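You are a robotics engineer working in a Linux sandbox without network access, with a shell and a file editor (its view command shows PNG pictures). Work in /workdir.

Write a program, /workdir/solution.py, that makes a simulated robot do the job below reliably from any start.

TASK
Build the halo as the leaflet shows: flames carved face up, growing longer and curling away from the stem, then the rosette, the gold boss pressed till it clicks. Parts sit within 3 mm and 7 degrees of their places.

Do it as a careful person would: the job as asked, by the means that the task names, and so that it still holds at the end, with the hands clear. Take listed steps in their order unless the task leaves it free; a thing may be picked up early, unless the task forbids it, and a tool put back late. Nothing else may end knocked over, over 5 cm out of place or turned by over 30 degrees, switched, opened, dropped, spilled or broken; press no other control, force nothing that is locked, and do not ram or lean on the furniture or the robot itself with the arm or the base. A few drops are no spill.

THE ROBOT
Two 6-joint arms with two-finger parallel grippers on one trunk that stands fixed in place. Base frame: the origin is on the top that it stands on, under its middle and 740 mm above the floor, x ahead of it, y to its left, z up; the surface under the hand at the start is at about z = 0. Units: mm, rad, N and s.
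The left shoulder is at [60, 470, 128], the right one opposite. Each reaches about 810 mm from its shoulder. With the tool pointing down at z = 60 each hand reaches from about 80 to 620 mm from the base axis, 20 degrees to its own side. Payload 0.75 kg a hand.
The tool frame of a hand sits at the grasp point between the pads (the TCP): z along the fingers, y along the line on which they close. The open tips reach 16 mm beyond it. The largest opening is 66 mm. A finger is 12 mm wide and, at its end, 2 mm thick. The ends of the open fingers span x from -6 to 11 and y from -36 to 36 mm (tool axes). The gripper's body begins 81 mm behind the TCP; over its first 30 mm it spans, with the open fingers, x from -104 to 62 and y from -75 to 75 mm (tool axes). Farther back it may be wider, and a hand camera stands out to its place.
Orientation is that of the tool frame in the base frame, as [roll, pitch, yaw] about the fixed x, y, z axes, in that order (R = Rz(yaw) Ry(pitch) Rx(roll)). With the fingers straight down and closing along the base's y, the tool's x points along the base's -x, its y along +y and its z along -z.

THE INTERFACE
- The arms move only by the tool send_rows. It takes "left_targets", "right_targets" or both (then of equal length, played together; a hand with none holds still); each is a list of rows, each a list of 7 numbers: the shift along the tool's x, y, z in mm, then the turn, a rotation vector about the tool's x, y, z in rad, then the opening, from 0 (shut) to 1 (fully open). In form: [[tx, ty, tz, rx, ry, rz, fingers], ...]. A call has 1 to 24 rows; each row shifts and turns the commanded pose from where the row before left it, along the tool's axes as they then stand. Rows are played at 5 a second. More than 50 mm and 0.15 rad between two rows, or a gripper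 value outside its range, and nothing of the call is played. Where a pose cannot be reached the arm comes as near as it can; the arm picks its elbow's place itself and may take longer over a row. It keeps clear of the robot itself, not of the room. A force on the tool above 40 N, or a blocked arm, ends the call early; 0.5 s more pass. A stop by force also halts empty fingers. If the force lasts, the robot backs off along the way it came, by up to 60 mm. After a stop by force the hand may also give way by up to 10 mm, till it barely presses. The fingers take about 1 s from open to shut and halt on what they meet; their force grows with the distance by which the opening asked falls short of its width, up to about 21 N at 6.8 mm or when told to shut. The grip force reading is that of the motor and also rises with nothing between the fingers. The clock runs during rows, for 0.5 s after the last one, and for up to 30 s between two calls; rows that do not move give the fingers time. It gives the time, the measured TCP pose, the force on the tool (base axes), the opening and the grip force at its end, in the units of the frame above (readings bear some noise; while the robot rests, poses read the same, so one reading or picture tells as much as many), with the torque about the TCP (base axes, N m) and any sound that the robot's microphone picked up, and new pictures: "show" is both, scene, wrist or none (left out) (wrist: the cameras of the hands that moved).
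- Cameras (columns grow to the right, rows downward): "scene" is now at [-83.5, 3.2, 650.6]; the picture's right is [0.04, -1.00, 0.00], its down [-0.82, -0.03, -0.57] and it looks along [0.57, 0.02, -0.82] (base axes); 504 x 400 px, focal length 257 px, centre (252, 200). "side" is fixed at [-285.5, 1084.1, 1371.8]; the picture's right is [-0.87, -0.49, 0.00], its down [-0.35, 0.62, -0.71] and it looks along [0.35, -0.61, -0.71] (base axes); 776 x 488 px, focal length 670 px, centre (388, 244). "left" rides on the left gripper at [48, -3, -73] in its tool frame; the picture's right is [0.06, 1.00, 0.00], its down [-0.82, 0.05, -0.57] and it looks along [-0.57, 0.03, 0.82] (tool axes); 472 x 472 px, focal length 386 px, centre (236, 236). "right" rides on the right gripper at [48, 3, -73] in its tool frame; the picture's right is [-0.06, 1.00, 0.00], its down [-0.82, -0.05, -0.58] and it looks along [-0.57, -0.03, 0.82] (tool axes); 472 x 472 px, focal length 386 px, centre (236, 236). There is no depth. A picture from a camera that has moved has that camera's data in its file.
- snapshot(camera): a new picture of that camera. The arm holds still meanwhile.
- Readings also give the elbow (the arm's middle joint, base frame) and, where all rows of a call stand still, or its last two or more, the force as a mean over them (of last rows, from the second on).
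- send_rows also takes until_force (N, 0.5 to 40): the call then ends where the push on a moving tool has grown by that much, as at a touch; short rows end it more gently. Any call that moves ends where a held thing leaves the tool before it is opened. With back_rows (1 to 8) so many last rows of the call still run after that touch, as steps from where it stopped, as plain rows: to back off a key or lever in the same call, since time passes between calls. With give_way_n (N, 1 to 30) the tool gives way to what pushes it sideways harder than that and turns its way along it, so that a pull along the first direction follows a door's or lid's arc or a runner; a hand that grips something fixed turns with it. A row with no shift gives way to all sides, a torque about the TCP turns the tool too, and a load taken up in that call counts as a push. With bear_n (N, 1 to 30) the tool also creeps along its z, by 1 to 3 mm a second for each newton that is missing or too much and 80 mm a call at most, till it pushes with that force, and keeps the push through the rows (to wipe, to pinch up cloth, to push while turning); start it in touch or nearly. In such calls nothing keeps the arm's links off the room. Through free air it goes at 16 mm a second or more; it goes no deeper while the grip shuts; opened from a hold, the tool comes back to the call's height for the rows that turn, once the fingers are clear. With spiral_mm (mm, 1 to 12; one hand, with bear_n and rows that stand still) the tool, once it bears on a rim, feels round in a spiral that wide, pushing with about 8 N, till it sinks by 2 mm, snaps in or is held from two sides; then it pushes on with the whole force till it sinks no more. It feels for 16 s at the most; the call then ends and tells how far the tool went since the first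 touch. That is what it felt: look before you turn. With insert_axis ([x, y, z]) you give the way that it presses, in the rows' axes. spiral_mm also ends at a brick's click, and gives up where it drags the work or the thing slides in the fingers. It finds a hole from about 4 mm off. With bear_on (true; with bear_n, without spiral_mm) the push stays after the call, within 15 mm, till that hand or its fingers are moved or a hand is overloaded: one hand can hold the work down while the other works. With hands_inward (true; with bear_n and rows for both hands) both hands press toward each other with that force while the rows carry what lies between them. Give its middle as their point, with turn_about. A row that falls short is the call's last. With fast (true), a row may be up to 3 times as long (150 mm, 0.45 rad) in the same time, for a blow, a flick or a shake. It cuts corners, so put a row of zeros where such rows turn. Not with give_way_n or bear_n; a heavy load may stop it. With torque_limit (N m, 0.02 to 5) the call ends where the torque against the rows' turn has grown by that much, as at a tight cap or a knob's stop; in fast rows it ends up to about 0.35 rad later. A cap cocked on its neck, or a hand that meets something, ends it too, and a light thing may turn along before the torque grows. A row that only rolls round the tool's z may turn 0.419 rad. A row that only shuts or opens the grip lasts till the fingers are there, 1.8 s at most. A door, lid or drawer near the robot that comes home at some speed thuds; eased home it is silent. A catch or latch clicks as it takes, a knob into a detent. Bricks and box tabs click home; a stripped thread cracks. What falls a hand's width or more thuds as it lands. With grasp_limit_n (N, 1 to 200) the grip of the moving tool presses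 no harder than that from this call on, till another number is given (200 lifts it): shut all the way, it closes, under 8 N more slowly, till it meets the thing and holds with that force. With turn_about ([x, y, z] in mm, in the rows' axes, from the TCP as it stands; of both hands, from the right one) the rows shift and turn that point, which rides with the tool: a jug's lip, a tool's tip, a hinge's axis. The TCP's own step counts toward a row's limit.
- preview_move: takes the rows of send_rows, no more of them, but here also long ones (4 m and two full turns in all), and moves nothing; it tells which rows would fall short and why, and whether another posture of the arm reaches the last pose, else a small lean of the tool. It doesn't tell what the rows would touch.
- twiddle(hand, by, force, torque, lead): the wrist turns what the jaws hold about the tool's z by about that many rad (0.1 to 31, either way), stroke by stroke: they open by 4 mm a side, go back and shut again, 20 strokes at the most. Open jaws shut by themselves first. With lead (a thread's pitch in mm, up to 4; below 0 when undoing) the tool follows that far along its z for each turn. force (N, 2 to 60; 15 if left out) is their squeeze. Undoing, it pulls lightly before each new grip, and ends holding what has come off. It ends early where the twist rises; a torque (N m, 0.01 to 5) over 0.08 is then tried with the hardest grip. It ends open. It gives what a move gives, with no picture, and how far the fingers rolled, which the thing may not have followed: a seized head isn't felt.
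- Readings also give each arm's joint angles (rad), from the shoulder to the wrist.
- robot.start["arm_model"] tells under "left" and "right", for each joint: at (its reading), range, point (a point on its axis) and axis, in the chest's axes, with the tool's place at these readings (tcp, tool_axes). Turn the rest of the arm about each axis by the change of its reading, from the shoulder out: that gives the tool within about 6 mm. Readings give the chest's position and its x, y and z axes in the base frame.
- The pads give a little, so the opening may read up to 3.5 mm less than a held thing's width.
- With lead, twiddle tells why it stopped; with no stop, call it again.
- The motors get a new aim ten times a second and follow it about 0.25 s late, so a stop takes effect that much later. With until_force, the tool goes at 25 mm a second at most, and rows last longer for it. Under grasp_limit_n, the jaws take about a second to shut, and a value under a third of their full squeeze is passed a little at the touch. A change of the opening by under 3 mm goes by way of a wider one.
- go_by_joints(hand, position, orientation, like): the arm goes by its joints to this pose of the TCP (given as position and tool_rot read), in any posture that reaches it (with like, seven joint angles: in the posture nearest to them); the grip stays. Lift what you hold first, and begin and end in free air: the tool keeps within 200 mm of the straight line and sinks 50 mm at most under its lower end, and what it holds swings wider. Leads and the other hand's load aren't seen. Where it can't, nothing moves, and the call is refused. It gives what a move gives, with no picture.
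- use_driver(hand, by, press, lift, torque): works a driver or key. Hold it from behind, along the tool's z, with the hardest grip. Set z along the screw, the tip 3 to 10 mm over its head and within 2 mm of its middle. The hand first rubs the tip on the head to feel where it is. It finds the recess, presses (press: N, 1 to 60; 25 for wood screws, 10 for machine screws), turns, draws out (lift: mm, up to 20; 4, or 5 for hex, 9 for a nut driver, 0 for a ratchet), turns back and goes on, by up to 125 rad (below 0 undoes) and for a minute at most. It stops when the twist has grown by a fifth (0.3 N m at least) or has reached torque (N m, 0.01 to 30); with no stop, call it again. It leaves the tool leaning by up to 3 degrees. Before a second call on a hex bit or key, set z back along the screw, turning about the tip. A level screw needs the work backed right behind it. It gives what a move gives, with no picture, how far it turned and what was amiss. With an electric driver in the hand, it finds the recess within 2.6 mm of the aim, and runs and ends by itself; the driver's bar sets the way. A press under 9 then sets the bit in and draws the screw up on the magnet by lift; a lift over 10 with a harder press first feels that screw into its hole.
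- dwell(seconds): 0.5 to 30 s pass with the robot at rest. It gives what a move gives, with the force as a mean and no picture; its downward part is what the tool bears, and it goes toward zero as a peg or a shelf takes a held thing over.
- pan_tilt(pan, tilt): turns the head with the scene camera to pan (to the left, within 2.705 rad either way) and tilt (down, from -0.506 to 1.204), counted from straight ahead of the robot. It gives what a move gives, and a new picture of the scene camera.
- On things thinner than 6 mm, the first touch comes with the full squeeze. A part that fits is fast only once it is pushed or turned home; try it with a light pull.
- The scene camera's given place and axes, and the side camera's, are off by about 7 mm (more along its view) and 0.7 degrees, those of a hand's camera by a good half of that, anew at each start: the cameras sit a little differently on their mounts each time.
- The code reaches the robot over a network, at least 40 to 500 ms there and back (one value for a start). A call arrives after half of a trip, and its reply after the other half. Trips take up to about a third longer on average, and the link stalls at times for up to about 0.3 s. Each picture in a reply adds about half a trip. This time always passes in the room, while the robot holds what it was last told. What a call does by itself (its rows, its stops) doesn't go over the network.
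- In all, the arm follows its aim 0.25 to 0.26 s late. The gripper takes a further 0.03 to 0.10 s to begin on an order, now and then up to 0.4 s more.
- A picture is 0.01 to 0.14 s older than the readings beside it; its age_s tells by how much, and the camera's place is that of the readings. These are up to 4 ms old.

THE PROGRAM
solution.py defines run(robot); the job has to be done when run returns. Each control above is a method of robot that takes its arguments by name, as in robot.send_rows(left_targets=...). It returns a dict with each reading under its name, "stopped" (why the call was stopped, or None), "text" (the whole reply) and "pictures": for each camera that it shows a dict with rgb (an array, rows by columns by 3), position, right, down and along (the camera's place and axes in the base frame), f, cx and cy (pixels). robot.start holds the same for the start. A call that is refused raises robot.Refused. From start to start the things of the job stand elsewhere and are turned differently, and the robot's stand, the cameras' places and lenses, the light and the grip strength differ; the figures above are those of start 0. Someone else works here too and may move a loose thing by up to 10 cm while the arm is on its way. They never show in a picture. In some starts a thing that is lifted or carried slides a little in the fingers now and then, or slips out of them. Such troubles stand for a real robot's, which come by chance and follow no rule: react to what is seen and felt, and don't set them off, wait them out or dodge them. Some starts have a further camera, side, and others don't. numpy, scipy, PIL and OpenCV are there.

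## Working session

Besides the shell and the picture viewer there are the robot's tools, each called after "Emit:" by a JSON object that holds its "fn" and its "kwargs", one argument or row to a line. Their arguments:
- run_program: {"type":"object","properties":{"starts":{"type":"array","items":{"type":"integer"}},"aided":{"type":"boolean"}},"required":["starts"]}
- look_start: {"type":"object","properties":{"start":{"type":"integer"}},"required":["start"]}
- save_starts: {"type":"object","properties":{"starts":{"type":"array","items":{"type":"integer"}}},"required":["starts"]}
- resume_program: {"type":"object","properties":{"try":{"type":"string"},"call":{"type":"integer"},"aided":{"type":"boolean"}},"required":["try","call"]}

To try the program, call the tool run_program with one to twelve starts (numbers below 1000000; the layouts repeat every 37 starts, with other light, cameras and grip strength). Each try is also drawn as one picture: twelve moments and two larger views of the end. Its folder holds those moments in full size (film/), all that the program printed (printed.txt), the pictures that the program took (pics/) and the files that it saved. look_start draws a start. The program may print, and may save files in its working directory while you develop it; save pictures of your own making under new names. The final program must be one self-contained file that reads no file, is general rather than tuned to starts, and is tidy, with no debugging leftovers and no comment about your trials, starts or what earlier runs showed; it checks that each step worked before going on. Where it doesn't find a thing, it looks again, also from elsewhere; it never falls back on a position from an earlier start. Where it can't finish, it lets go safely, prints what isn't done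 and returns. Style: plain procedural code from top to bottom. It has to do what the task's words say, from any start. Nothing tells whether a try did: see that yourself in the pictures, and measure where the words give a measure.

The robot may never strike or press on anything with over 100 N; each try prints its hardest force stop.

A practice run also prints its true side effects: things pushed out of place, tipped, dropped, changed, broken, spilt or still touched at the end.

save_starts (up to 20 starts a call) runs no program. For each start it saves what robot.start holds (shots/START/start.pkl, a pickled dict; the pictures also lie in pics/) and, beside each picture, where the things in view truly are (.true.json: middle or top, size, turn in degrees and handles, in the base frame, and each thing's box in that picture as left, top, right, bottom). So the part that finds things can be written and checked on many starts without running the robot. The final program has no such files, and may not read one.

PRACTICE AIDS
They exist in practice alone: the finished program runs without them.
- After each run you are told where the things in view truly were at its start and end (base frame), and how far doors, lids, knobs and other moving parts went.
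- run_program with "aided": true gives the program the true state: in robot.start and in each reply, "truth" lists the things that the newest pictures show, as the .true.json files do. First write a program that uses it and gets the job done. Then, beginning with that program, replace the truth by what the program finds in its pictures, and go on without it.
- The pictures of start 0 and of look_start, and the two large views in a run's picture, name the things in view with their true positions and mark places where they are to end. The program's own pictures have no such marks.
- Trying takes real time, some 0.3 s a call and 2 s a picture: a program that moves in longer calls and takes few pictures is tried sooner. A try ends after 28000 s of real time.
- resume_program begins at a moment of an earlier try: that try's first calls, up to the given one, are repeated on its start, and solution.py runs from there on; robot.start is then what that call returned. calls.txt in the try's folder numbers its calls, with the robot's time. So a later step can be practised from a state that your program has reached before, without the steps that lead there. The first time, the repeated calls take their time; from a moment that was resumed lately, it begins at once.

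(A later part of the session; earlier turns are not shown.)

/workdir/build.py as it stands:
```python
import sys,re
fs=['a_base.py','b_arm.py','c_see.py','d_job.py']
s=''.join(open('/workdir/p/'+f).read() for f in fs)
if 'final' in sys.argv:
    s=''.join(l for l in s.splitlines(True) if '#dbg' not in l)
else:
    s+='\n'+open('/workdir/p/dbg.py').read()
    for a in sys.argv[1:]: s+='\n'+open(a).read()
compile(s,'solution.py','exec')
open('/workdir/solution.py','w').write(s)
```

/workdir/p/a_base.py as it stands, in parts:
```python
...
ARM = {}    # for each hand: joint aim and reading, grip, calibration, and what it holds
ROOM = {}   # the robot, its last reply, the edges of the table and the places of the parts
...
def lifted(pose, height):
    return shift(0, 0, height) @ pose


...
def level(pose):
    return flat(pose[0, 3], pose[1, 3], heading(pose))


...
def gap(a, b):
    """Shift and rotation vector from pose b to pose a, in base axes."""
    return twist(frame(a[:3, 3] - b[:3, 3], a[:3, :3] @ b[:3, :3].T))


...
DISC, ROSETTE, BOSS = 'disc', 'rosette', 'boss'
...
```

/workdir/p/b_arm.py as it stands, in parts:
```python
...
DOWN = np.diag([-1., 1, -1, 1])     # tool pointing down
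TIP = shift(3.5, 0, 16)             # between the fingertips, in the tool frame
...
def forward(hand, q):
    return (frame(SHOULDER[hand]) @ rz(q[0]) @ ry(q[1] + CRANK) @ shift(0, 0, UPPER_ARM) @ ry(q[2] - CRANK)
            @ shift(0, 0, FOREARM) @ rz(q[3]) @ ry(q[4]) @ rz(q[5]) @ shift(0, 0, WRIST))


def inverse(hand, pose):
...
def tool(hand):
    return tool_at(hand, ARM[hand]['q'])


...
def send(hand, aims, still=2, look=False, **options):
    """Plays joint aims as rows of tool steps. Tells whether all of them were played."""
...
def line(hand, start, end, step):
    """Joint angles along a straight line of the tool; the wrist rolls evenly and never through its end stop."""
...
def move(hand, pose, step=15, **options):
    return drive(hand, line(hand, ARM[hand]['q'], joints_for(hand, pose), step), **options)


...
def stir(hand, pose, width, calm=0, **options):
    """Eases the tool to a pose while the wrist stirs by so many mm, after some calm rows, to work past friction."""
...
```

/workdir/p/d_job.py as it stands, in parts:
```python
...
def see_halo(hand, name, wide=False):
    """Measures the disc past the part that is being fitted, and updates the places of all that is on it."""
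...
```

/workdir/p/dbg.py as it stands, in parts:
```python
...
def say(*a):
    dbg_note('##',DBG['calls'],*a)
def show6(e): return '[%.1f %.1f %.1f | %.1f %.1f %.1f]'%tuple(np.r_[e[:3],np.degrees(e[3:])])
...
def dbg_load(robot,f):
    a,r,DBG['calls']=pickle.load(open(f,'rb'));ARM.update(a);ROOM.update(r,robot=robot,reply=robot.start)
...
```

```bash
cd /workdir && ls runs/020_start24 | head -20; grep "^##\|off\|STOP" runs/020_start24/log.txt | grep -v saved | sed 's/bias.*grasp/G/' | cut -c1-130 | head -220
```

```text
calls.txt
film
film.png
log.txt
pics
printed.txt
slack.txt
solution.py
state123.pkl
state138.pkl
state147.pkl
state163.pkl
state171.pkl
state189.pkl
state199.pkl
state212.pkl
state220.pkl
state235.pkl
state244.pkl
state274.pkl
## 106 pick crown flame right [9.0 0.0 18.5 | 0.0 0.0 180.0]
## 110 put crown flame right [308.4 -234.9 0.0 | 0.0 0.0 86.2]
## 117 pick crown flame right [16.0 0.0 18.5 | 0.0 0.0 0.0]
## 121 insert crown flame right
   off 0 [0.6 -1.3 19.3 | -0.0 -0.0 -0.0] G [1.0 -1.2 0.9 | -0.1 0.5 -0.3]
   off 1 [-0.2 -0.3 20.9 | -0.2 0.2 -0.0] G [1.0 -1.3 0.9 | -0.5 0.5 -0.3]
   off 2 [1.1 1.7 16.6 | -0.6 -0.4 -0.5] G [1.0 -1.1 0.8 | -1.5 0.4 -0.7]
   off 3 [1.3 0.1 14.6 | 1.0 10.9 1.8] G [1.6 -1.8 4.0 | -0.7 11.5 1.3]
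   off 4 [-0.1 -0.0 9.9 | 0.5 7.4 0.3] G [1.2 -2.0 6.9 | -0.2 18.9 1.9]
   off 5 [0.4 0.2 7.4 | -0.3 0.7 0.6] G [0.9 -1.8 7.7 | -0.6 19.9 1.5]
   off 6 [0.8 0.1 7.4 | 0.5 -0.7 0.8] G [0.9 -2.0 7.7 | -0.5 19.9 1.8]
   off 7 [0.6 0.2 7.4 | 0.3 -0.6 0.7] G [0.8 -1.9 7.9 | -0.7 20.0 1.7]
## 133 seated crown flame 179 0.99 [1.6 0.1 5.7 | -0.0 -1.7 0.3]
## 136 pressed crown flame [1.8 0.4 1.4 | 0.9 -0.5 -0.1]
## 138 seated crown flame 170 0.99 [0.4 -0.1 -0.4 | -0.3 0.5 -0.7]
## 140 pick left long flame left [16.0 -1.2 18.5 | 0.0 0.0 0.0]
## 144 insert left long flame left
   off 0 [-0.6 -1.2 22.0 | -0.5 0.4 -0.2] G [-0.5 -0.2 0.6 | 0.6 0.5 3.9]
   off 1 [-0.2 0.1 21.2 | -0.7 0.1 -0.0] G [-0.5 -0.3 0.7 | 0.4 0.2 4.0]
   off 2 [0.3 -0.6 15.4 | -0.4 0.8 -0.3] G [-0.6 -0.3 1.0 | 0.4 0.7 4.0]
   off 3 [0.0 -0.2 14.3 | -0.1 0.1 -0.7] G [-0.6 -0.3 0.9 | 0.3 0.6 4.0]
   off 4 [0.1 -0.1 13.8 | -0.2 0.4 0.2] G [-0.6 -0.2 1.0 | 0.4 0.7 3.9]
   off 5 [-0.0 -0.0 12.6 | -0.1 0.1 -0.4] G [-0.6 -0.2 0.9 | 0.4 0.6 3.9]
   off 6 [0.1 -0.0 10.8 | -0.4 0.4 0.5] G [-0.6 -0.2 1.0 | 0.6 0.6 3.9]
   off 7 [-0.1 -0.0 8.6 | -0.6 0.4 -0.0] G [-0.7 -0.3 1.1 | 0.6 0.6 4.0]
   off 8 [-0.3 -0.1 6.3 | -0.1 0.1 -0.3] G [-0.7 -0.3 1.1 | 0.8 0.4 4.0]
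   off 9 [-0.5 -0.1 4.7 | -0.3 0.5 -0.0] G [-1.0 -0.2 1.3 | 1.0 0.4 4.0]
   off 10 [-0.8 -0.1 4.2 | -0.3 0.2 -0.3] G [-1.2 -0.2 1.4 | 1.1 0.2 4.0]
   off 11 [-0.7 -0.1 2.2 | -0.6 0.4 -0.3] G [-1.2 -0.2 1.4 | 1.1 0.3 4.0]
   off 12 [-0.7 -0.2 1.2 | -0.5 0.2 -0.2] G [-1.2 -0.2 1.4 | 1.0 0.2 4.0]
## 160 straighten [0.0 1.8 0.0 | 0.0 0.0 -2.8]
## 163 seated left long flame 189 1.0 [-0.1 -0.0 -0.0 | -0.0 0.3 0.4]
## 165 pick right long flame right [16.0 1.2 18.5 | 0.0 0.0 0.0]
## 169 insert right long flame right
   off 0 [1.6 0.1 18.4 | 0.3 -0.1 -0.0] G [-2.1 -0.4 0.8 | -0.4 2.2 -4.1]
   off 1 [1.0 0.4 18.4 | 1.0 -0.1 -0.2] G [-2.1 -0.3 0.4 | 0.3 2.0 -4.1]
   off 2 [1.2 -0.1 15.5 | -0.3 -0.6 -0.1] G [-2.0 -0.3 0.1 | 0.0 1.5 -4.1]
   off 3 [-1.4 1.1 16.5 | -0.5 1.3 -0.1] G [-2.0 -0.4 1.2 | -0.6 2.6 -4.0]
   off 4 [-0.5 2.4 16.6 | -0.4 4.0 -0.3] G [-2.3 -0.4 2.4 | -1.0 6.5 -4.2]
   off 5 [0.3 1.6 15.5 | 0.3 4.6 0.3] G [-2.6 -0.3 3.4 | -0.8 10.8 -4.3]
   off 6 [0.3 0.1 14.0 | -0.3 1.5 -0.8] G [-2.6 -0.4 4.2 | -1.2 12.0 -4.2]
   off 7 [-0.1 0.1 10.6 | -0.3 0.2 0.4] G [-2.7 -0.4 4.3 | -1.2 12.1 -4.2]
   off 8 [0.1 0.0 7.8 | 0.3 0.3 -0.2] G [-2.7 -0.4 4.5 | -1.2 12.3 -4.2]
   off 9 [0.0 0.1 7.3 | 0.3 0.2 -0.2] G [-2.7 -0.4 4.4 | -1.4 12.1 -4.2]
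   off 10 [0.1 0.1 6.7 | 0.5 0.3 -0.2] G [-2.7 -0.4 4.5 | -1.2 12.3 -4.2]
## 184 seated right long flame 186 0.99 [-0.6 0.1 3.4 | -0.3 3.1 0.5]
## 187 pressed right long flame [2.6 2.5 1.2 | 0.9 -0.6 -0.2]
## 189 seated right long flame 189 1.0 [-0.1 0.2 0.9 | 0.6 0.6 -0.4]
## 191 pick left medium flame left [16.0 -1.2 18.5 | 0.0 0.0 0.0]
## 196 insert left medium flame left
   off 0 [1.1 1.0 21.7 | -0.2 0.4 0.1] G [-0.5 0.3 1.1 | 0.4 -0.0 1.8]
   off 1 [2.2 2.0 21.4 | -0.3 0.3 0.1] G [-0.5 0.4 1.0 | 0.2 0.0 1.7]
   off 2 [-0.6 0.1 13.9 | 0.6 0.3 0.3] G [-0.7 0.2 0.8 | 0.8 -0.1 2.1]
   off 3 [-0.8 -0.0 14.2 | -0.1 1.9 -0.0] G [-1.0 0.2 1.8 | 0.7 1.2 2.0]
   off 4 [-0.2 0.2 10.5 | -0.3 -0.9 -0.2] G [-0.5 0.5 0.9 | 0.4 -0.1 1.7]
   off 5 [0.7 0.7 6.3 | -0.1 -0.2 -0.7] G [0.1 0.8 0.1 | 0.3 -0.8 1.3]
   off 6 [0.4 0.6 4.9 | -0.0 0.5 -0.4] G [0.1 0.8 -0.0 | 0.5 -1.0 1.3]
   off 7 [-0.7 -0.1 3.9 | 0.2 1.7 0.4] G [-0.9 0.2 1.6 | 0.9 0.2 2.2]
   off 8 [-0.7 -0.2 1.6 | -0.8 1.0 0.3] G [-0.9 0.1 1.8 | 0.1 0.8 2.1]
   off 9 [-0.4 -0.1 0.9 | 0.5 0.4 0.9] G [-1.0 0.1 1.8 | 0.7 0.4 2.3]
## 209 straighten [-3.7 6.0 0.0 | 0.0 0.0 -2.9]
## 212 seated left medium flame 140 0.99 [-0.3 0.1 0.5 | 0.0 0.3 1.0]
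## 214 pick right medium flame left [16.0 1.2 18.5 | 0.0 0.0 0.0]
## 218 insert right medium flame left
   off 0 [-0.4 1.1 22.4 | 0.1 -0.4 0.1] G [0.7 0.2 0.0 | -0.1 0.7 -1.0]
   off 1 [-0.7 -0.5 23.2 | -0.9 0.7 -0.5] G [0.4 0.3 0.6 | -0.9 1.8 -1.5]
   off 2 [0.9 0.4 15.9 | -0.9 6.0 -1.2] G [-0.0 0.6 2.2 | -1.7 8.3 -3.1]
   off 3 [0.2 0.2 15.4 | 0.3 12.1 -1.2] G [-0.8 1.1 6.0 | -1.3 20.9 -4.8]
   off 4 [2.2 1.1 9.8 | -2.2 9.7 -1.5] G [1.2 2.2 7.0 | -3.5 31.2 -6.6]
   off 5 [2.8 1.3 8.5 | -0.7 0.3 -2.6] G [0.8 2.5 7.9 | -5.0 32.7 -7.3]
   off 6 [2.1 1.5 8.2 | 0.4 -1.0 -2.1] G [0.7 2.5 8.0 | -4.9 32.6 -7.2]
   off 7 [1.9 1.5 8.1 | 0.2 -1.0 -1.9] G [0.6 2.4 8.1 | -5.0 32.5 -7.2]
## 230 seated right medium flame 139 0.98 [-2.7 1.0 7.8 | 0.6 4.7 -0.4]
## 233 pressed right medium flame [1.5 0.1 1.6 | -0.9 -0.4 0.1]
## 235 seated right medium flame 136 1.0 [-0.7 0.1 1.3 | -0.2 0.6 -0.2]
## 237 pick left short flame right [16.0 -1.2 18.5 | 0.0 0.0 0.0]
## 242 insert left short flame right
   off 0 [-1.3 0.1 18.1 | -0.0 -0.0 -0.3] G [0.8 -1.2 0.1 | -0.3 1.1 0.7]
   off 1 [1.2 -1.7 22.2 | -0.5 0.5 -0.0] G [0.5 -1.3 1.0 | -0.3 1.8 0.9]
   off 2 [2.4 0.2 12.9 | -0.1 2.0 0.2] G [1.1 -0.9 0.2 | 0.1 4.2 0.7]
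   off 3 [1.1 -0.3 14.3 | 1.4 17.7 2.8] G [-0.7 -1.6 5.6 | 1.6 22.3 3.5]
   off 4 [4.1 1.3 11.8 | 0.4 12.5 -3.7] G [1.2 -0.4 6.1 | 0.8 35.1 0.6]
   off 5 [4.5 2.4 13.9 | 0.6 14.0 -3.0] G [3.3 0.4 10.5 | 0.4 49.7 -1.8]
   off 6 [1.9 1.8 18.0 | 1.5 -2.6 2.0] G [5.3 2.3 11.4 | 2.8 47.6 -0.7]
   off 7 [3.3 0.1 14.6 | 0.2 -0.8 -0.1] G [5.3 2.3 11.4 | 2.8 47.6 -0.7]
   off 8 [0.7 3.3 16.6 | 2.2 -5.4 -5.6] G [5.8 4.0 14.5 | 2.2 42.9 -7.2]
   off 9 [-9.4 -13.1 27.7 | 1.0 0.2 15.7] G [3.3 -8.6 29.5 | 8.9 42.7 7.1]
   off 10 [-4.6 -14.7 15.1 | 2.9 5.8 16.5] G [-3.0 -14.6 25.4 | 19.0 48.1 23.1]
## 256 insert left short flame right
## 257 put left short flame right [280.1 -197.3 0.0 | 0.0 0.0 50.6]
## 263 pick left short flame right [16.0 -1.2 18.5 | 0.0 0.0 0.0]
## 267 pick left short flame right [16.0 -1.2 18.5 | 0.0 0.0 0.0]
## 271 insert left short flame right
   off 0 [-0.1 -2.3 19.0 | -0.3 -0.2 -0.1] G [-2.8 -1.2 1.5 | -1.6 4.2 0.1]
   off 1 [0.3 0.1 19.0 | -0.0 0.2 -0.3] G [-2.8 -1.1 1.6 | -1.7 4.3 0.1]
   off 2 [2.4 -0.2 16.2 | -0.4 0.2 0.6] G [-2.9 -1.2 1.8 | -1.6 4.9 0.4]
   off 3 [1.7 0.4 13.1 | 1.3 -1.3 -0.1] G [-2.2 -0.7 0.5 | -0.1 4.0 0.0]
   off 4 [0.6 0.2 6.5 | 0.5 1.9 -0.4] G [-2.5 -0.9 1.2 | 0.1 5.7 0.3]
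   off 5 [0.7 0.1 -0.4 | 0.0 -0.2 -0.1] G [-2.5 -0.8 1.3 | 0.1 5.6 0.3]
## 282 seated left short flame 134 0.96 [-0.2 -0.0 -0.4 | -0.6 2.0 0.5]
## 285 pick right short flame left [16.0 1.2 18.5 | 0.0 0.0 0.0]
## 290 insert right short flame left
   off 0 [-0.3 0.6 19.7 | 0.2 -0.2 0.3] G [-4.8 0.5 -0.8 | 0.8 3.4 1.4]
   off 1 [0.6 -0.4 23.4 | 1.0 -0.1 0.7] G [-5.4 0.6 -0.5 | 1.8 3.7 2.1]
   off 2 [2.9 -0.3 17.2 | 0.2 -0.6 -0.2] G [-5.4 0.7 -0.5 | 2.0 3.9 2.1]
   off 3 [1.8 -0.5 12.3 | -2.1 0.7 0.6] G [-5.4 -0.0 -0.8 | 0.2 5.1 2.7]
   off 4 [-1.5 -0.9 0.8 | -1.2 -0.4 0.6] G [-7.3 -0.9 1.3 | -0.7 4.2 2.7]
## 297 straighten [-10.3 3.0 0.0 | 0.0 0.0 -6.0]
## 300 seated right short flame 126 0.98 [0.4 -0.1 -0.5 | -0.2 1.5 -2.0]
## 302 pick left tiny flame left [16.0 -1.2 18.5 | 0.0 0.0 0.0]
## 306 insert left tiny flame left
   off 0 [-0.3 0.9 22.1 | 0.7 0.5 -0.2] G [-2.2 -0.2 0.0 | -0.9 0.7 -2.7]
   off 1 [1.7 0.8 20.2 | 0.6 -0.0 -0.4] G [-2.2 -0.2 0.0 | -0.8 0.4 -2.9]
   off 2 [0.7 1.0 14.8 | -1.1 1.2 -1.0] G [-2.3 -0.1 0.2 | -2.2 1.3 -3.9]
   off 3 [0.2 -0.0 11.1 | -0.2 0.1 -0.9] G [-2.3 -0.1 0.1 | -2.4 1.3 -4.0]
   off 4 [-0.7 0.3 10.4 | 1.3 4.4 -2.0] G [-3.0 0.3 1.0 | -1.6 4.8 -4.3]
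   off 5 [0.3 0.2 7.1 | -0.6 -1.6 -0.5] G [-2.6 -0.1 0.5 | -2.6 2.7 -4.2]
   off 6 [-2.0 2.1 2.4 | -0.7 2.4 0.1] G [-3.2 -0.2 1.5 | -3.6 4.8 -4.0]
   off 7 [-1.8 1.9 2.4 | -0.1 3.8 0.2] G [-3.8 -0.3 2.4 | -4.0 8.0 -3.8]
   off 8 [-0.7 0.7 2.4 | 1.6 4.2 -0.8] G [-4.2 0.1 2.9 | -2.8 11.5 -4.2]
## 318 straighten [-4.0 -1.0 0.0 | 0.0 0.0 -2.8]
## 321 seated left tiny flame 129 0.98 [-0.5 0.1 -0.0 | -0.3 2.2 0.0]
## 324 pick right tiny flame right [16.0 1.2 18.5 | 0.0 0.0 0.0]
## 332 pick right tiny flame right [16.0 1.2 18.5 | 0.0 0.0 0.0]
## 336 insert right tiny flame right
337 r t1328 [ 353.8 -143.2   58.3] F [-5.8, -7.0, -1.5] op 0.0   STOP stopped in row 14 (right hand): the held thing left the tool
## 341 pick right tiny flame right [16.0 1.2 18.5 | 0.0 0.0 0.0]
## 345 insert right tiny flame right
   off 0 [-0.5 -0.8 21.4 | -0.1 0.3 0.1] G [0.4 -1.0 0.8 | 0.4 0.8 0.2]
   off 1 [1.5 -0.7 22.3 | 0.3 1.9 -0.2] G [0.2 -1.1 1.3 | 0.6 2.4 0.5]
   off 2 [1.4 -1.0 14.6 | -0.9 -1.7 -0.1] G [0.5 -1.3 0.8 | -0.2 0.7 0.4]
   off 3 [-2.0 -0.7 12.5 | 0.1 1.2 0.3] G [0.2 -1.3 1.2 | 0.1 2.1 0.6]
   off 4 [1.3 0.6 9.0 | 0.5 0.1 0.1] G [0.3 -1.1 1.2 | 0.6 2.5 0.6]
   off 5 [0.2 0.4 6.9 | -0.4 0.6 -0.3] G [0.0 -1.2 1.5 | 0.3 3.3 0.5]
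   off 6 [1.2 0.5 3.9 | -0.8 -0.5 -0.2] G [0.3 -1.2 1.3 | -0.5 3.2 0.2]
   off 7 [-0.9 -0.3 1.9 | -0.6 -0.5 -0.2] G [-0.0 -1.3 1.6 | -0.9 2.7 0.1]
   off 8 [-2.9 -0.9 1.9 | -1.0 -0.5 -0.3] G [-0.2 -1.4 1.8 | -1.7 2.0 -0.1]
   off 9 [-2.9 -0.7 1.0 | 0.5 0.8 -0.4] G [-0.2 -1.3 1.8 | -1.0 2.7 -0.0]
## 358 straighten [-3.4 -2.4 0.0 | 0.0 0.0 -2.2]
## 361 seated right tiny flame 95 0.99 [-0.2 -0.1 -0.5 | -0.3 1.3 0.2]
## 364 pick rosette right [1.3 3.2 18.5 | 0.0 0.0 67.5]
## 368 insert rosette right
   off 0 [2.0 2.2 44.9 | 0.3 -0.4 -0.1] G [0.1 -2.7 -1.0 | 0.2 0.1 -0.2]
   off 1 [0.2 3.3 43.0 | 0.2 -0.3 -0.5] G [0.1 -2.7 -1.0 | 0.2 0.1 -0.2]
   off 2 [0.3 1.1 36.1 | 0.2 -0.2 0.0] G [0.1 -2.7 -1.0 | 0.2 0.1 -0.2]
   off 3 [0.4 0.8 35.4 | 0.1 -0.2 0.3] G [0.1 -2.7 -1.0 | 0.2 0.1 -0.2]
   off 4 [0.0 0.6 31.6 | 0.2 -0.3 -0.1] G [0.1 -2.7 -1.0 | 0.2 0.1 -0.2]
   off 5 [0.7 0.8 30.2 | 0.3 -0.3 0.2] G [0.1 -2.7 -1.0 | 0.2 0.1 -0.2]
   off 6 [0.2 0.0 27.8 | -0.0 -0.2 0.0] G [0.1 -2.7 -1.0 | 0.2 0.1 -0.2]
   off 7 [0.1 0.5 26.1 | 0.3 -0.3 -0.2] G [0.1 -2.7 -1.0 | 0.2 0.1 -0.2]
   off 8 [0.0 0.5 23.2 | 0.0 0.0 0.0] G [0.1 -2.7 -1.0 | 0.2 0.1 -0.2]
   off 9 [0.6 0.7 20.0 | 0.2 -0.2 0.5] G [0.1 -2.7 -1.0 | 0.2 0.1 -0.2]
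   off 10 [0.4 0.9 18.7 | 0.3 -0.3 -0.3] G [0.1 -2.7 -1.0 | 0.2 0.1 -0.2]
   off 11 [0.6 0.9 16.8 | 0.4 -0.3 0.0] G [0.1 -2.7 -1.0 | 0.2 0.1 -0.2]
## 386 pick boss left [1.8 -3.0 18.5 | 0.0 0.0 -60.0]
## 392 insert boss left
   off 0 [-0.7 -0.4 40.7 | -0.4 -0.5 -0.4] G [0.2 0.1 1.9 | -1.6 2.6 -0.7]
   off 1 [-1.2 0.4 40.7 | 0.0 -0.2 -0.3] G [0.2 0.1 1.9 | -1.6 2.6 -0.7]
   off 2 [0.3 0.3 36.1 | -0.3 -0.5 -0.3] G [0.2 0.1 1.9 | -1.6 2.6 -0.7]
   off 3 [-0.2 -0.0 35.0 | -0.5 -0.4 -0.3] G [0.2 0.1 1.9 | -1.6 2.6 -0.7]
   off 4 [0.1 -0.1 32.5 | -0.3 -0.4 -0.3] G [0.2 0.1 1.9 | -1.6 2.6 -0.7]
   off 5 [-0.1 -0.2 30.6 | -0.6 -0.5 0.1] G [0.2 0.1 1.9 | -1.6 2.6 -0.7]
   off 6 [0.0 -0.3 30.6 | -0.6 -0.5 0.0] G [0.2 0.1 1.9 | -1.6 2.6 -0.7]
   off 7 [-0.2 0.2 30.5 | -0.6 -0.6 0.3] G [0.2 0.1 1.9 | -1.6 2.6 -0.7]
```

View /workdir/start0/pics/000_scene.png

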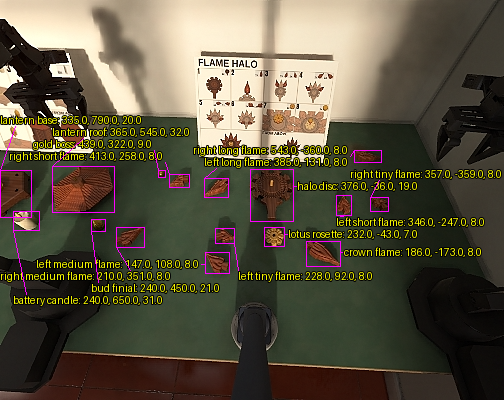

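```bash
cd /workdir && for d in runs/*; do echo $d $(stat -c %y $d/solution.py | cut -c12-19) $(stat -c %y $d/film.png | cut -c12-19) $(wc -l < $d/calls.txt) $(ls $d/pics | grep -c png); done; ls; ls v | head -30; cat runs/020_start24/printed.txt | tail -5; tail -5 runs/020_start24/calls.txt | cut -c1-200
```

```text
runs/003_start0 16:24:40 00:00:00 23 27
runs/004_start30 16:27:31 00:00:00 74 64
runs/005_start24 16:34:36 00:00:00 175 168
runs/006_start24 16:58:43 00:00:00 19 14
runs/007_start24 17:01:39 00:00:00 35 35
runs/008_start24 17:05:51 00:00:00 215 4
runs/009_start24 17:12:15 00:00:00 23 23
runs/010_start24 17:14:26 00:00:00 76 29
runs/011_start24 17:19:37 00:00:00 62 25
runs/012_start24 17:27:28 00:00:00 65 4
runs/013_start24 17:33:28 00:00:00 178 4
runs/014_start24 17:46:44 00:00:00 215 131
runs/015_start24 18:01:39 00:00:00 185 1
runs/016_start24 18:08:30 00:00:00 105 4
runs/016_start5 18:08:30 00:00:00 105 4
runs/017_start24 18:13:40 00:00:00 261 61
runs/018_start24 18:22:05 00:00:00 376 4
runs/019_start24 18:27:11 00:00:00 330 118
runs/020_start24 18:38:07 00:00:00 404 183
an1.py
an2.py
an3.py
an4.py
ba_disc.py
ba_fl.py
build.py
cal24_left.pkl
cal24_right.pkl
disc.pkl
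e1.py
e2.py
e3.py
e4.py
e5.py
exp1.py
exp2.py
exp3.py
exp4.py
exp5.py
exp6.py
exp7.py
exp8.py
exp9.py
fits24.pkl
fl_init.py
flames.pkl
geo.py
kin0.py
lib0.py
lib1.py
ml.py
mm.py
mont.py
orth.pkl
p
p_old14
pics
plot.py
r1.py
r2.py
r3.py
runs
shots
solution.py
start0
t1.py
t10.py
t2.py
t3.py
t4.py
t5.py
t6.py
t7.py
t8.py
t9.py
test1.py
test2.py
tp.py
truths.py
tv.py
v
vis0.py
a.png
b.png
leaf.png
m0.png
m1.png
m2.png
sc.png
t.png
400 1546.7 s send_rows
401 1550.6 s send_rows
402 1554.4 s send_rows
403 1556.6 s send_rows
404 1559.5 s send_rows
```

View /workdir/runs/020_start24/film.png

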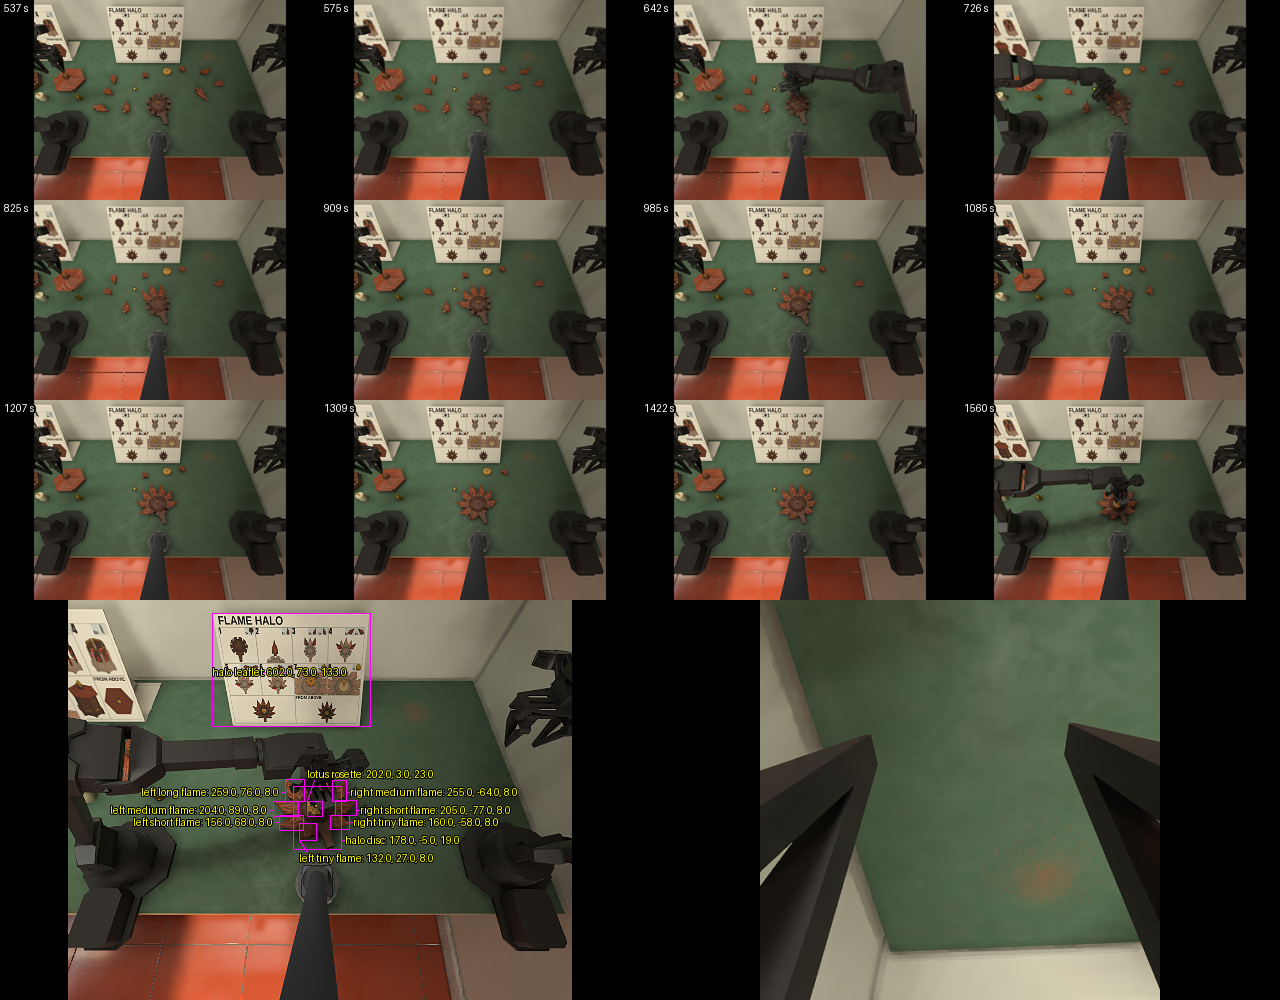

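```bash
cd /workdir && grep saved runs/020_start24/log.txt; tail -32 runs/020_start24/log.txt | cut -c1-200; grep -c . runs/020_start24/calls.txt; sed -n '392,404p' runs/020_start24/calls.txt
```

```text
## 123 saved crown flame hover
## 138 saved crown flame done
## 147 saved left long flame hover
## 163 saved left long flame done
## 171 saved right long flame hover
## 189 saved right long flame done
## 199 saved left medium flame hover
## 212 saved left medium flame done
## 220 saved right medium flame hover
## 235 saved right medium flame done
## 244 saved left short flame hover
## 274 saved left short flame hover
## 282 saved left short flame done
## 292 saved right short flame hover
## 300 saved right short flame done
## 309 saved left tiny flame hover
## 321 saved left tiny flame done
## 348 saved right tiny flame hover
## 361 saved right tiny flame done
## 370 saved rosette hover
## 384 saved rosette done
## 394 saved boss hover
## 404 saved boss done
   halo 174 0.91 [-0.7 -0.4 -0.4 | -0.0 0.0 -0.1] [201.9 4.0 -0.4 | -0.0 0.0 18.7]
394 l t1522 [200.9   4.3  42.8] F [0.8, -2.1, 3.4] op 20.6    
    miss [-0.9 0.5 -3.8 | -0.2 -0.3 0.0] dq [ -3.1  -1.3  15.5   4.3 -18.2  -6.3] lead [  2.6  -6.4 -13.   -2.8  10.2   2.3] run [-19  30  13  51 -43 -52]
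## 394 saved boss hover
395 l t1526 [201.    3.6  41.2] F [0.0, 1.9, 0.4] op 20.4    
   off 0 [-0.7 -0.4 40.7 | -0.4 -0.5 -0.4] bias [0.4 0.1 0.4 | 0.1 0.1 0.1] grasp [0.2 0.1 1.9 | -1.6 2.6 -0.7]
396 l t1530 [200.8   5.2  41.1] F [-1.1, 4.9, 0.0] op 20.4 P   
   halo 87 0.94 [-0.4 0.1 -0.3 | -0.0 -0.0 0.1] [201.5 3.9 -0.3 | -0.0 -0.0 18.8]
   off 1 [-1.2 0.4 40.7 | 0.0 -0.2 -0.3] bias [1.1 -0.2 0.8 | 0.2 0.2 0.2] grasp [0.2 0.1 1.9 | -1.6 2.6 -0.7]
397 l t1535 [202.2   3.8  36.6] F [0.4, -2.7, 1.2] op 20.4 P   
   halo 75 0.97 [0.0 -0.7 -0.3 | 0.0 -0.0 0.0] [201.8 3.2 -0.3 | 0.0 -0.0 18.8]
   off 2 [0.3 0.3 36.1 | -0.3 -0.5 -0.3] bias [1.0 -0.0 0.8 | 0.2 0.2 0.2] grasp [0.2 0.1 1.9 | -1.6 2.6 -0.7]
398 l t1539 [201.8   3.1  35.5] F [1.8, -5.2, 2.5] op 20.4 P   
   halo 74 0.96 [-0.0 -0.6 -0.3 | -0.1 -0.0 0.1] [201.9 2.7 -0.3 | -0.1 -0.0 19.0]
   off 3 [-0.2 -0.0 35.0 | -0.5 -0.4 -0.3] bias [1.0 0.1 0.8 | 0.2 0.2 0.2] grasp [0.2 0.1 1.9 | -1.6 2.6 -0.7]
399 l t1543 [202.2   3.3  33.1] F [-0.7, -0.6, 3.0] op 20.4 P   
   halo 68 0.97 [0.0 0.3 -0.3 | -0.0 -0.0 0.0] [201.9 3.0 -0.3 | -0.0 -0.0 19.0]
   off 4 [0.1 -0.1 32.5 | -0.3 -0.4 -0.3] bias [1.0 0.1 0.8 | 0.2 0.2 0.2] grasp [0.2 0.1 1.9 | -1.6 2.6 -0.7]
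400 l t1547 [202.7   2.1  31.2] F [-0.3, 3.8, 3.4] op 20.4 P   
   halo 66 1.0 [0.1 -1.2 -0.1 | 0.1 0.0 -0.3] [202.3 1.9 -0.1 | 0.1 0.0 18.7]
   off 5 [-0.1 -0.2 30.6 | -0.6 -0.5 0.1] bias [1.0 0.1 0.8 | 0.2 0.2 0.2] grasp [0.2 0.1 1.9 | -1.6 2.6 -0.7]
401 l t1551 [202.4   2.   31.1] F [-1.6, 8.8, 4.4] op 20.4 P   
   halo 67 1.0 [-0.1 0.3 -0.0 | 0.0 -0.0 -0.1] [202.1 2.2 -0.0 | 0.0 -0.0 18.5]
   off 6 [0.0 -0.3 30.6 | -0.6 -0.5 0.0] bias [1.0 0.1 0.8 | 0.2 0.2 0.2] grasp [0.2 0.1 1.9 | -1.6 2.6 -0.7]
402 l t1554 [202.5   1.8  31.1] F [-0.1, 1.9, 7.5] op 20.4 P   
   halo 67 1.0 [-0.2 -0.9 -0.2 | -0.0 -0.0 -0.3] [202.3 1.3 -0.2 | -0.0 -0.0 18.2]
   off 7 [-0.2 0.2 30.5 | -0.6 -0.6 0.3] bias [1.0 0.1 0.8 | 0.2 0.2 0.2] grasp [0.2 0.1 1.9 | -1.6 2.6 -0.7]
403 l t1557 [205.4   2.8  31.1] F [0.0, 2.6, 7.1] op 27.3    
404 l t1560 [201.6   4.7  70.7] F [0.5, -3.0, -5.7] op 27.3 P   
    miss [-4.2 1.6 -5.8 | 0.3 -0.1 -0.3] dq [ -8.4  -1.2  22.1   2.5 -16.4  -4.5] lead [  7.9 -31.8 -33.1  -3.4  19.4   7.6] run [  0 -45 -76  -1 123   7]
   halo 206 0.94 [0.3 -0.1 -0.3 | 0.0 0.0 -0.0] [202.6 1.2 -0.3 | 0.0 0.0 18.2]
## 404 saved boss done
404
392 1516.7 s send_rows
393 1520.3 s send_rows
394 1522.2 s send_rows
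395 1525.8 s send_rows
396 1529.5 s send_rows
397 1535.0 s send_rows
398 1538.9 s send_rows
399 1542.7 s send_rows
400 1546.7 s send_rows
401 1550.6 s send_rows
402 1554.4 s send_rows
403 1556.6 s send_rows
404 1559.5 s send_rows
```

View /workdir/v/leaf.png

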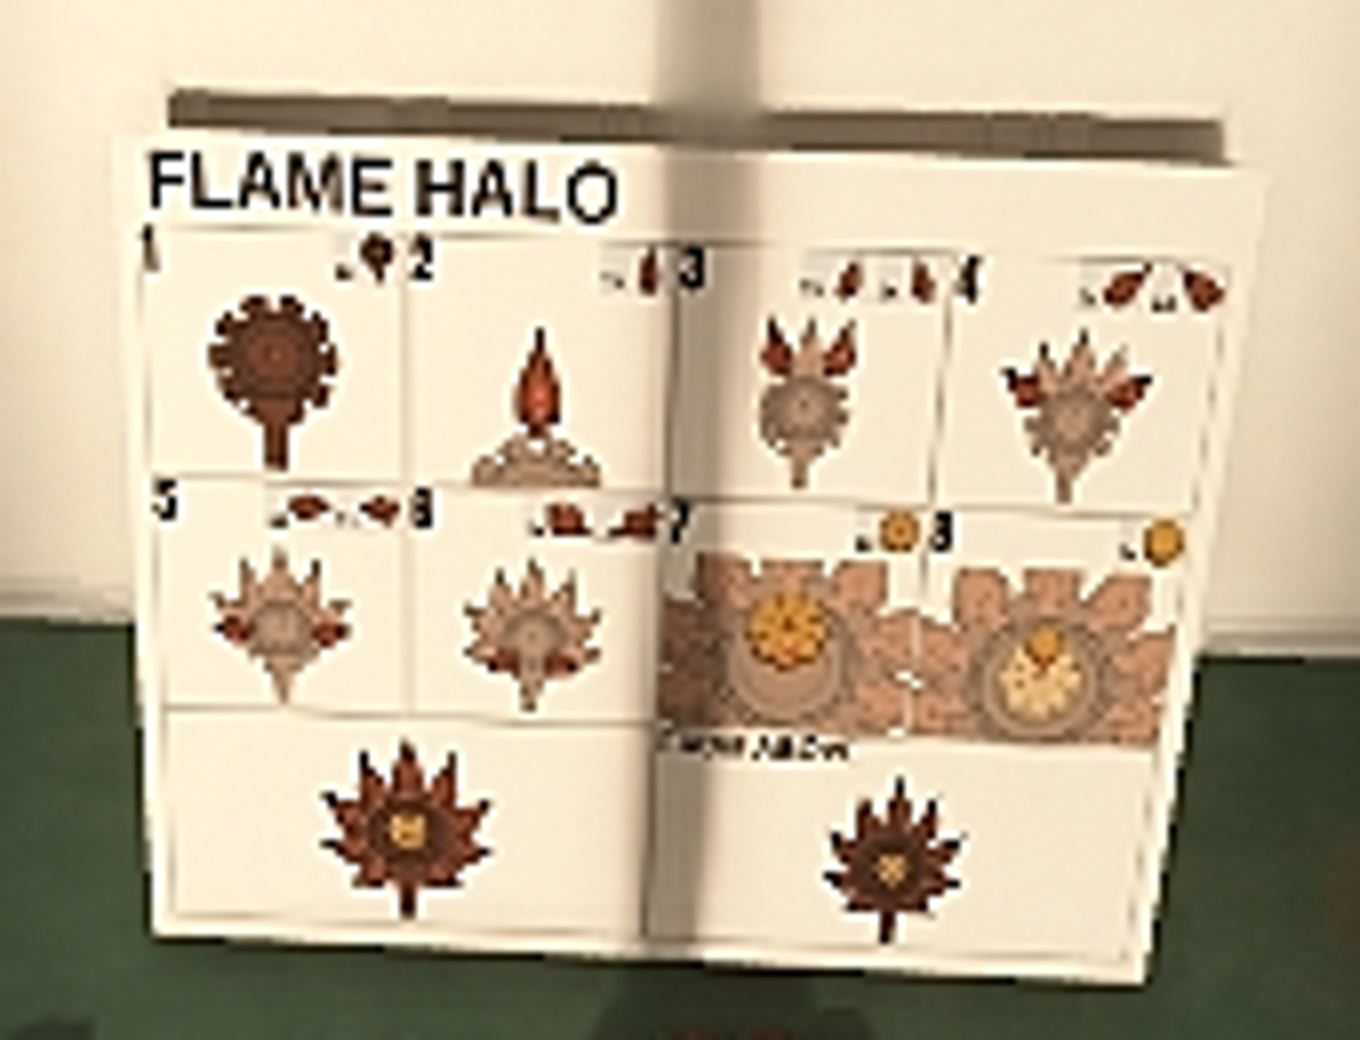

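```bash
cd /workdir && cat > e6.py <<'E'
def tr(tag):
    r=ROOM['robot'].snapshot(camera='left')
    for t in r.get('truth',[]):
        if any(k in str(t.get('name')) for k in ('boss','rosette','halo disc')): say(tag,{k:v for k,v in t.items() if k!='box'})
def run(robot):
    dbg_load(robot,'/workdir/runs/020_start24/state404.pkl')
    ROOM['heard']=''
    hand='left'
    tr('before')
    disc=ROOM['at'][DISC]
    pose=level(tool(hand)@DOWN);pose[:2,3]=disc[:2,3]
    pose=lifted(pose,46.5)@DOWN@inv(TIP)
    ARM[hand]['grip']=0
    move(hand,lifted(pose,25),look=True,still=5)
    see_halo(hand,BOSS)
    pose[:2,3]+=ROOM['at'][DISC][:2,3]-disc[:2,3]
    move(hand,lifted(pose,6),8,still=0)
    stir(hand,lifted(pose,3),1.6,look=True)
    say('hover',show6(gap(tool(hand),pose)))
    stir(hand,lifted(pose,-3),1.0,look=True)
    say('touch',show6(gap(tool(hand),pose)))
    for depth in (8,14,20,26,32,38,44,50):
        aim=lifted(forward(hand,ARM[hand]['aim']),-6)
        send(hand,line(hand,ARM[hand]['aim'],inverse(hand,aim),2),still=3,look=True)
        say('pressed',depth,show6(gap(tool(hand),pose)),ROOM['reply']['text'][-200:].replace('\n','|'))
        if 'click' in ROOM['heard']: break
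    move(hand,lifted(pose,30),4,look=True)
    tr('after')
E
python3 build.py e6.py
```

```text
(no output)
```

Emit:
{"fn": "resume_program", "kwargs": {
  "try": "020_start24",
  "call": 404,
  "aided": true
}}

```text
start 24: the program ran to its end; ended at 1619 s after 15 calls; force stops 1, the hardest at 40 N; side effects: halo tiny right is still touched; halo disc is still touched; halo disc does not stay where it was left; picture: runs/021_start24/film.png
truly, at the start (base frame, mm): halo disc middle [230.0, -18.0, 19.0], turned -52.0 degrees; crown flame middle [264.0, -248.0, 8.0], turned -145.0 degrees; left long flame middle [179.0, 311.0, 8.0], turned -88.0 degrees; right long flame middle [434.0, -301.0, 8.0], turned -78.0 degrees; left medium flame middle [370.0, 272.0, 8.0], turned -138.0 degrees; right medium flame middle [183.0, 173.0, 8.0], turned -24.0 degrees; left short flame middle [338.0, -360.0, 8.0], turned 126.0 degrees; right short flame middle [278.0, 296.0, 8.0], turned -149.0 degrees; left tiny flame middle [401.0, 91.0, 8.0], turned 60.0 degrees; right tiny flame middle [453.0, -149.0, 8.0], turned 11.0 degrees; lotus rosette middle [432.0, -51.0, 7.0], turned 134.0 degrees; gold boss middle [302.0, 144.0, 9.0], turned -9.0 degrees; lantern roof middle [365.0, 545.0, 32.0], turned -90.0 degrees; bud finial middle [240.0, 450.0, 21.0], turned -90.0 degrees; battery candle middle [240.0, 650.0, 31.0], turned -90.0 degrees; lantern leaflet middle [618.0, 790.0, 133.0], turned -90.0 degrees
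truly, at the end (base frame, mm): halo disc middle [207.0, -444.0, 212.0], turned 54.0 degrees; crown flame middle [288.0, 32.0, 8.0], turned 19.0 degrees; left long flame middle [251.0, 73.0, 8.0], turned 55.0 degrees; right long flame middle [301.0, -28.0, 8.0], turned -13.0 degrees; left medium flame middle [201.0, 95.0, 12.0], turned 71.0 degrees; right medium flame middle [287.0, -74.0, 12.0], turned -11.0 degrees; left short flame middle [146.0, 77.0, 8.0], turned -169.0 degrees; right short flame middle [203.0, -93.0, 8.0], turned -92.0 degrees; left tiny flame middle [120.0, 33.0, 13.0], turned 124.0 degrees; right tiny flame middle [185.0, -439.0, 27.0], turned 3.0 degrees; lotus rosette middle [433.0, -49.0, 7.0], turned 134.0 degrees; gold boss middle [216.0, 5.0, 9.0], turned -43.0 degrees; halo leaflet middle [602.0, 73.0, 133.0], turned -90.0 degrees
```

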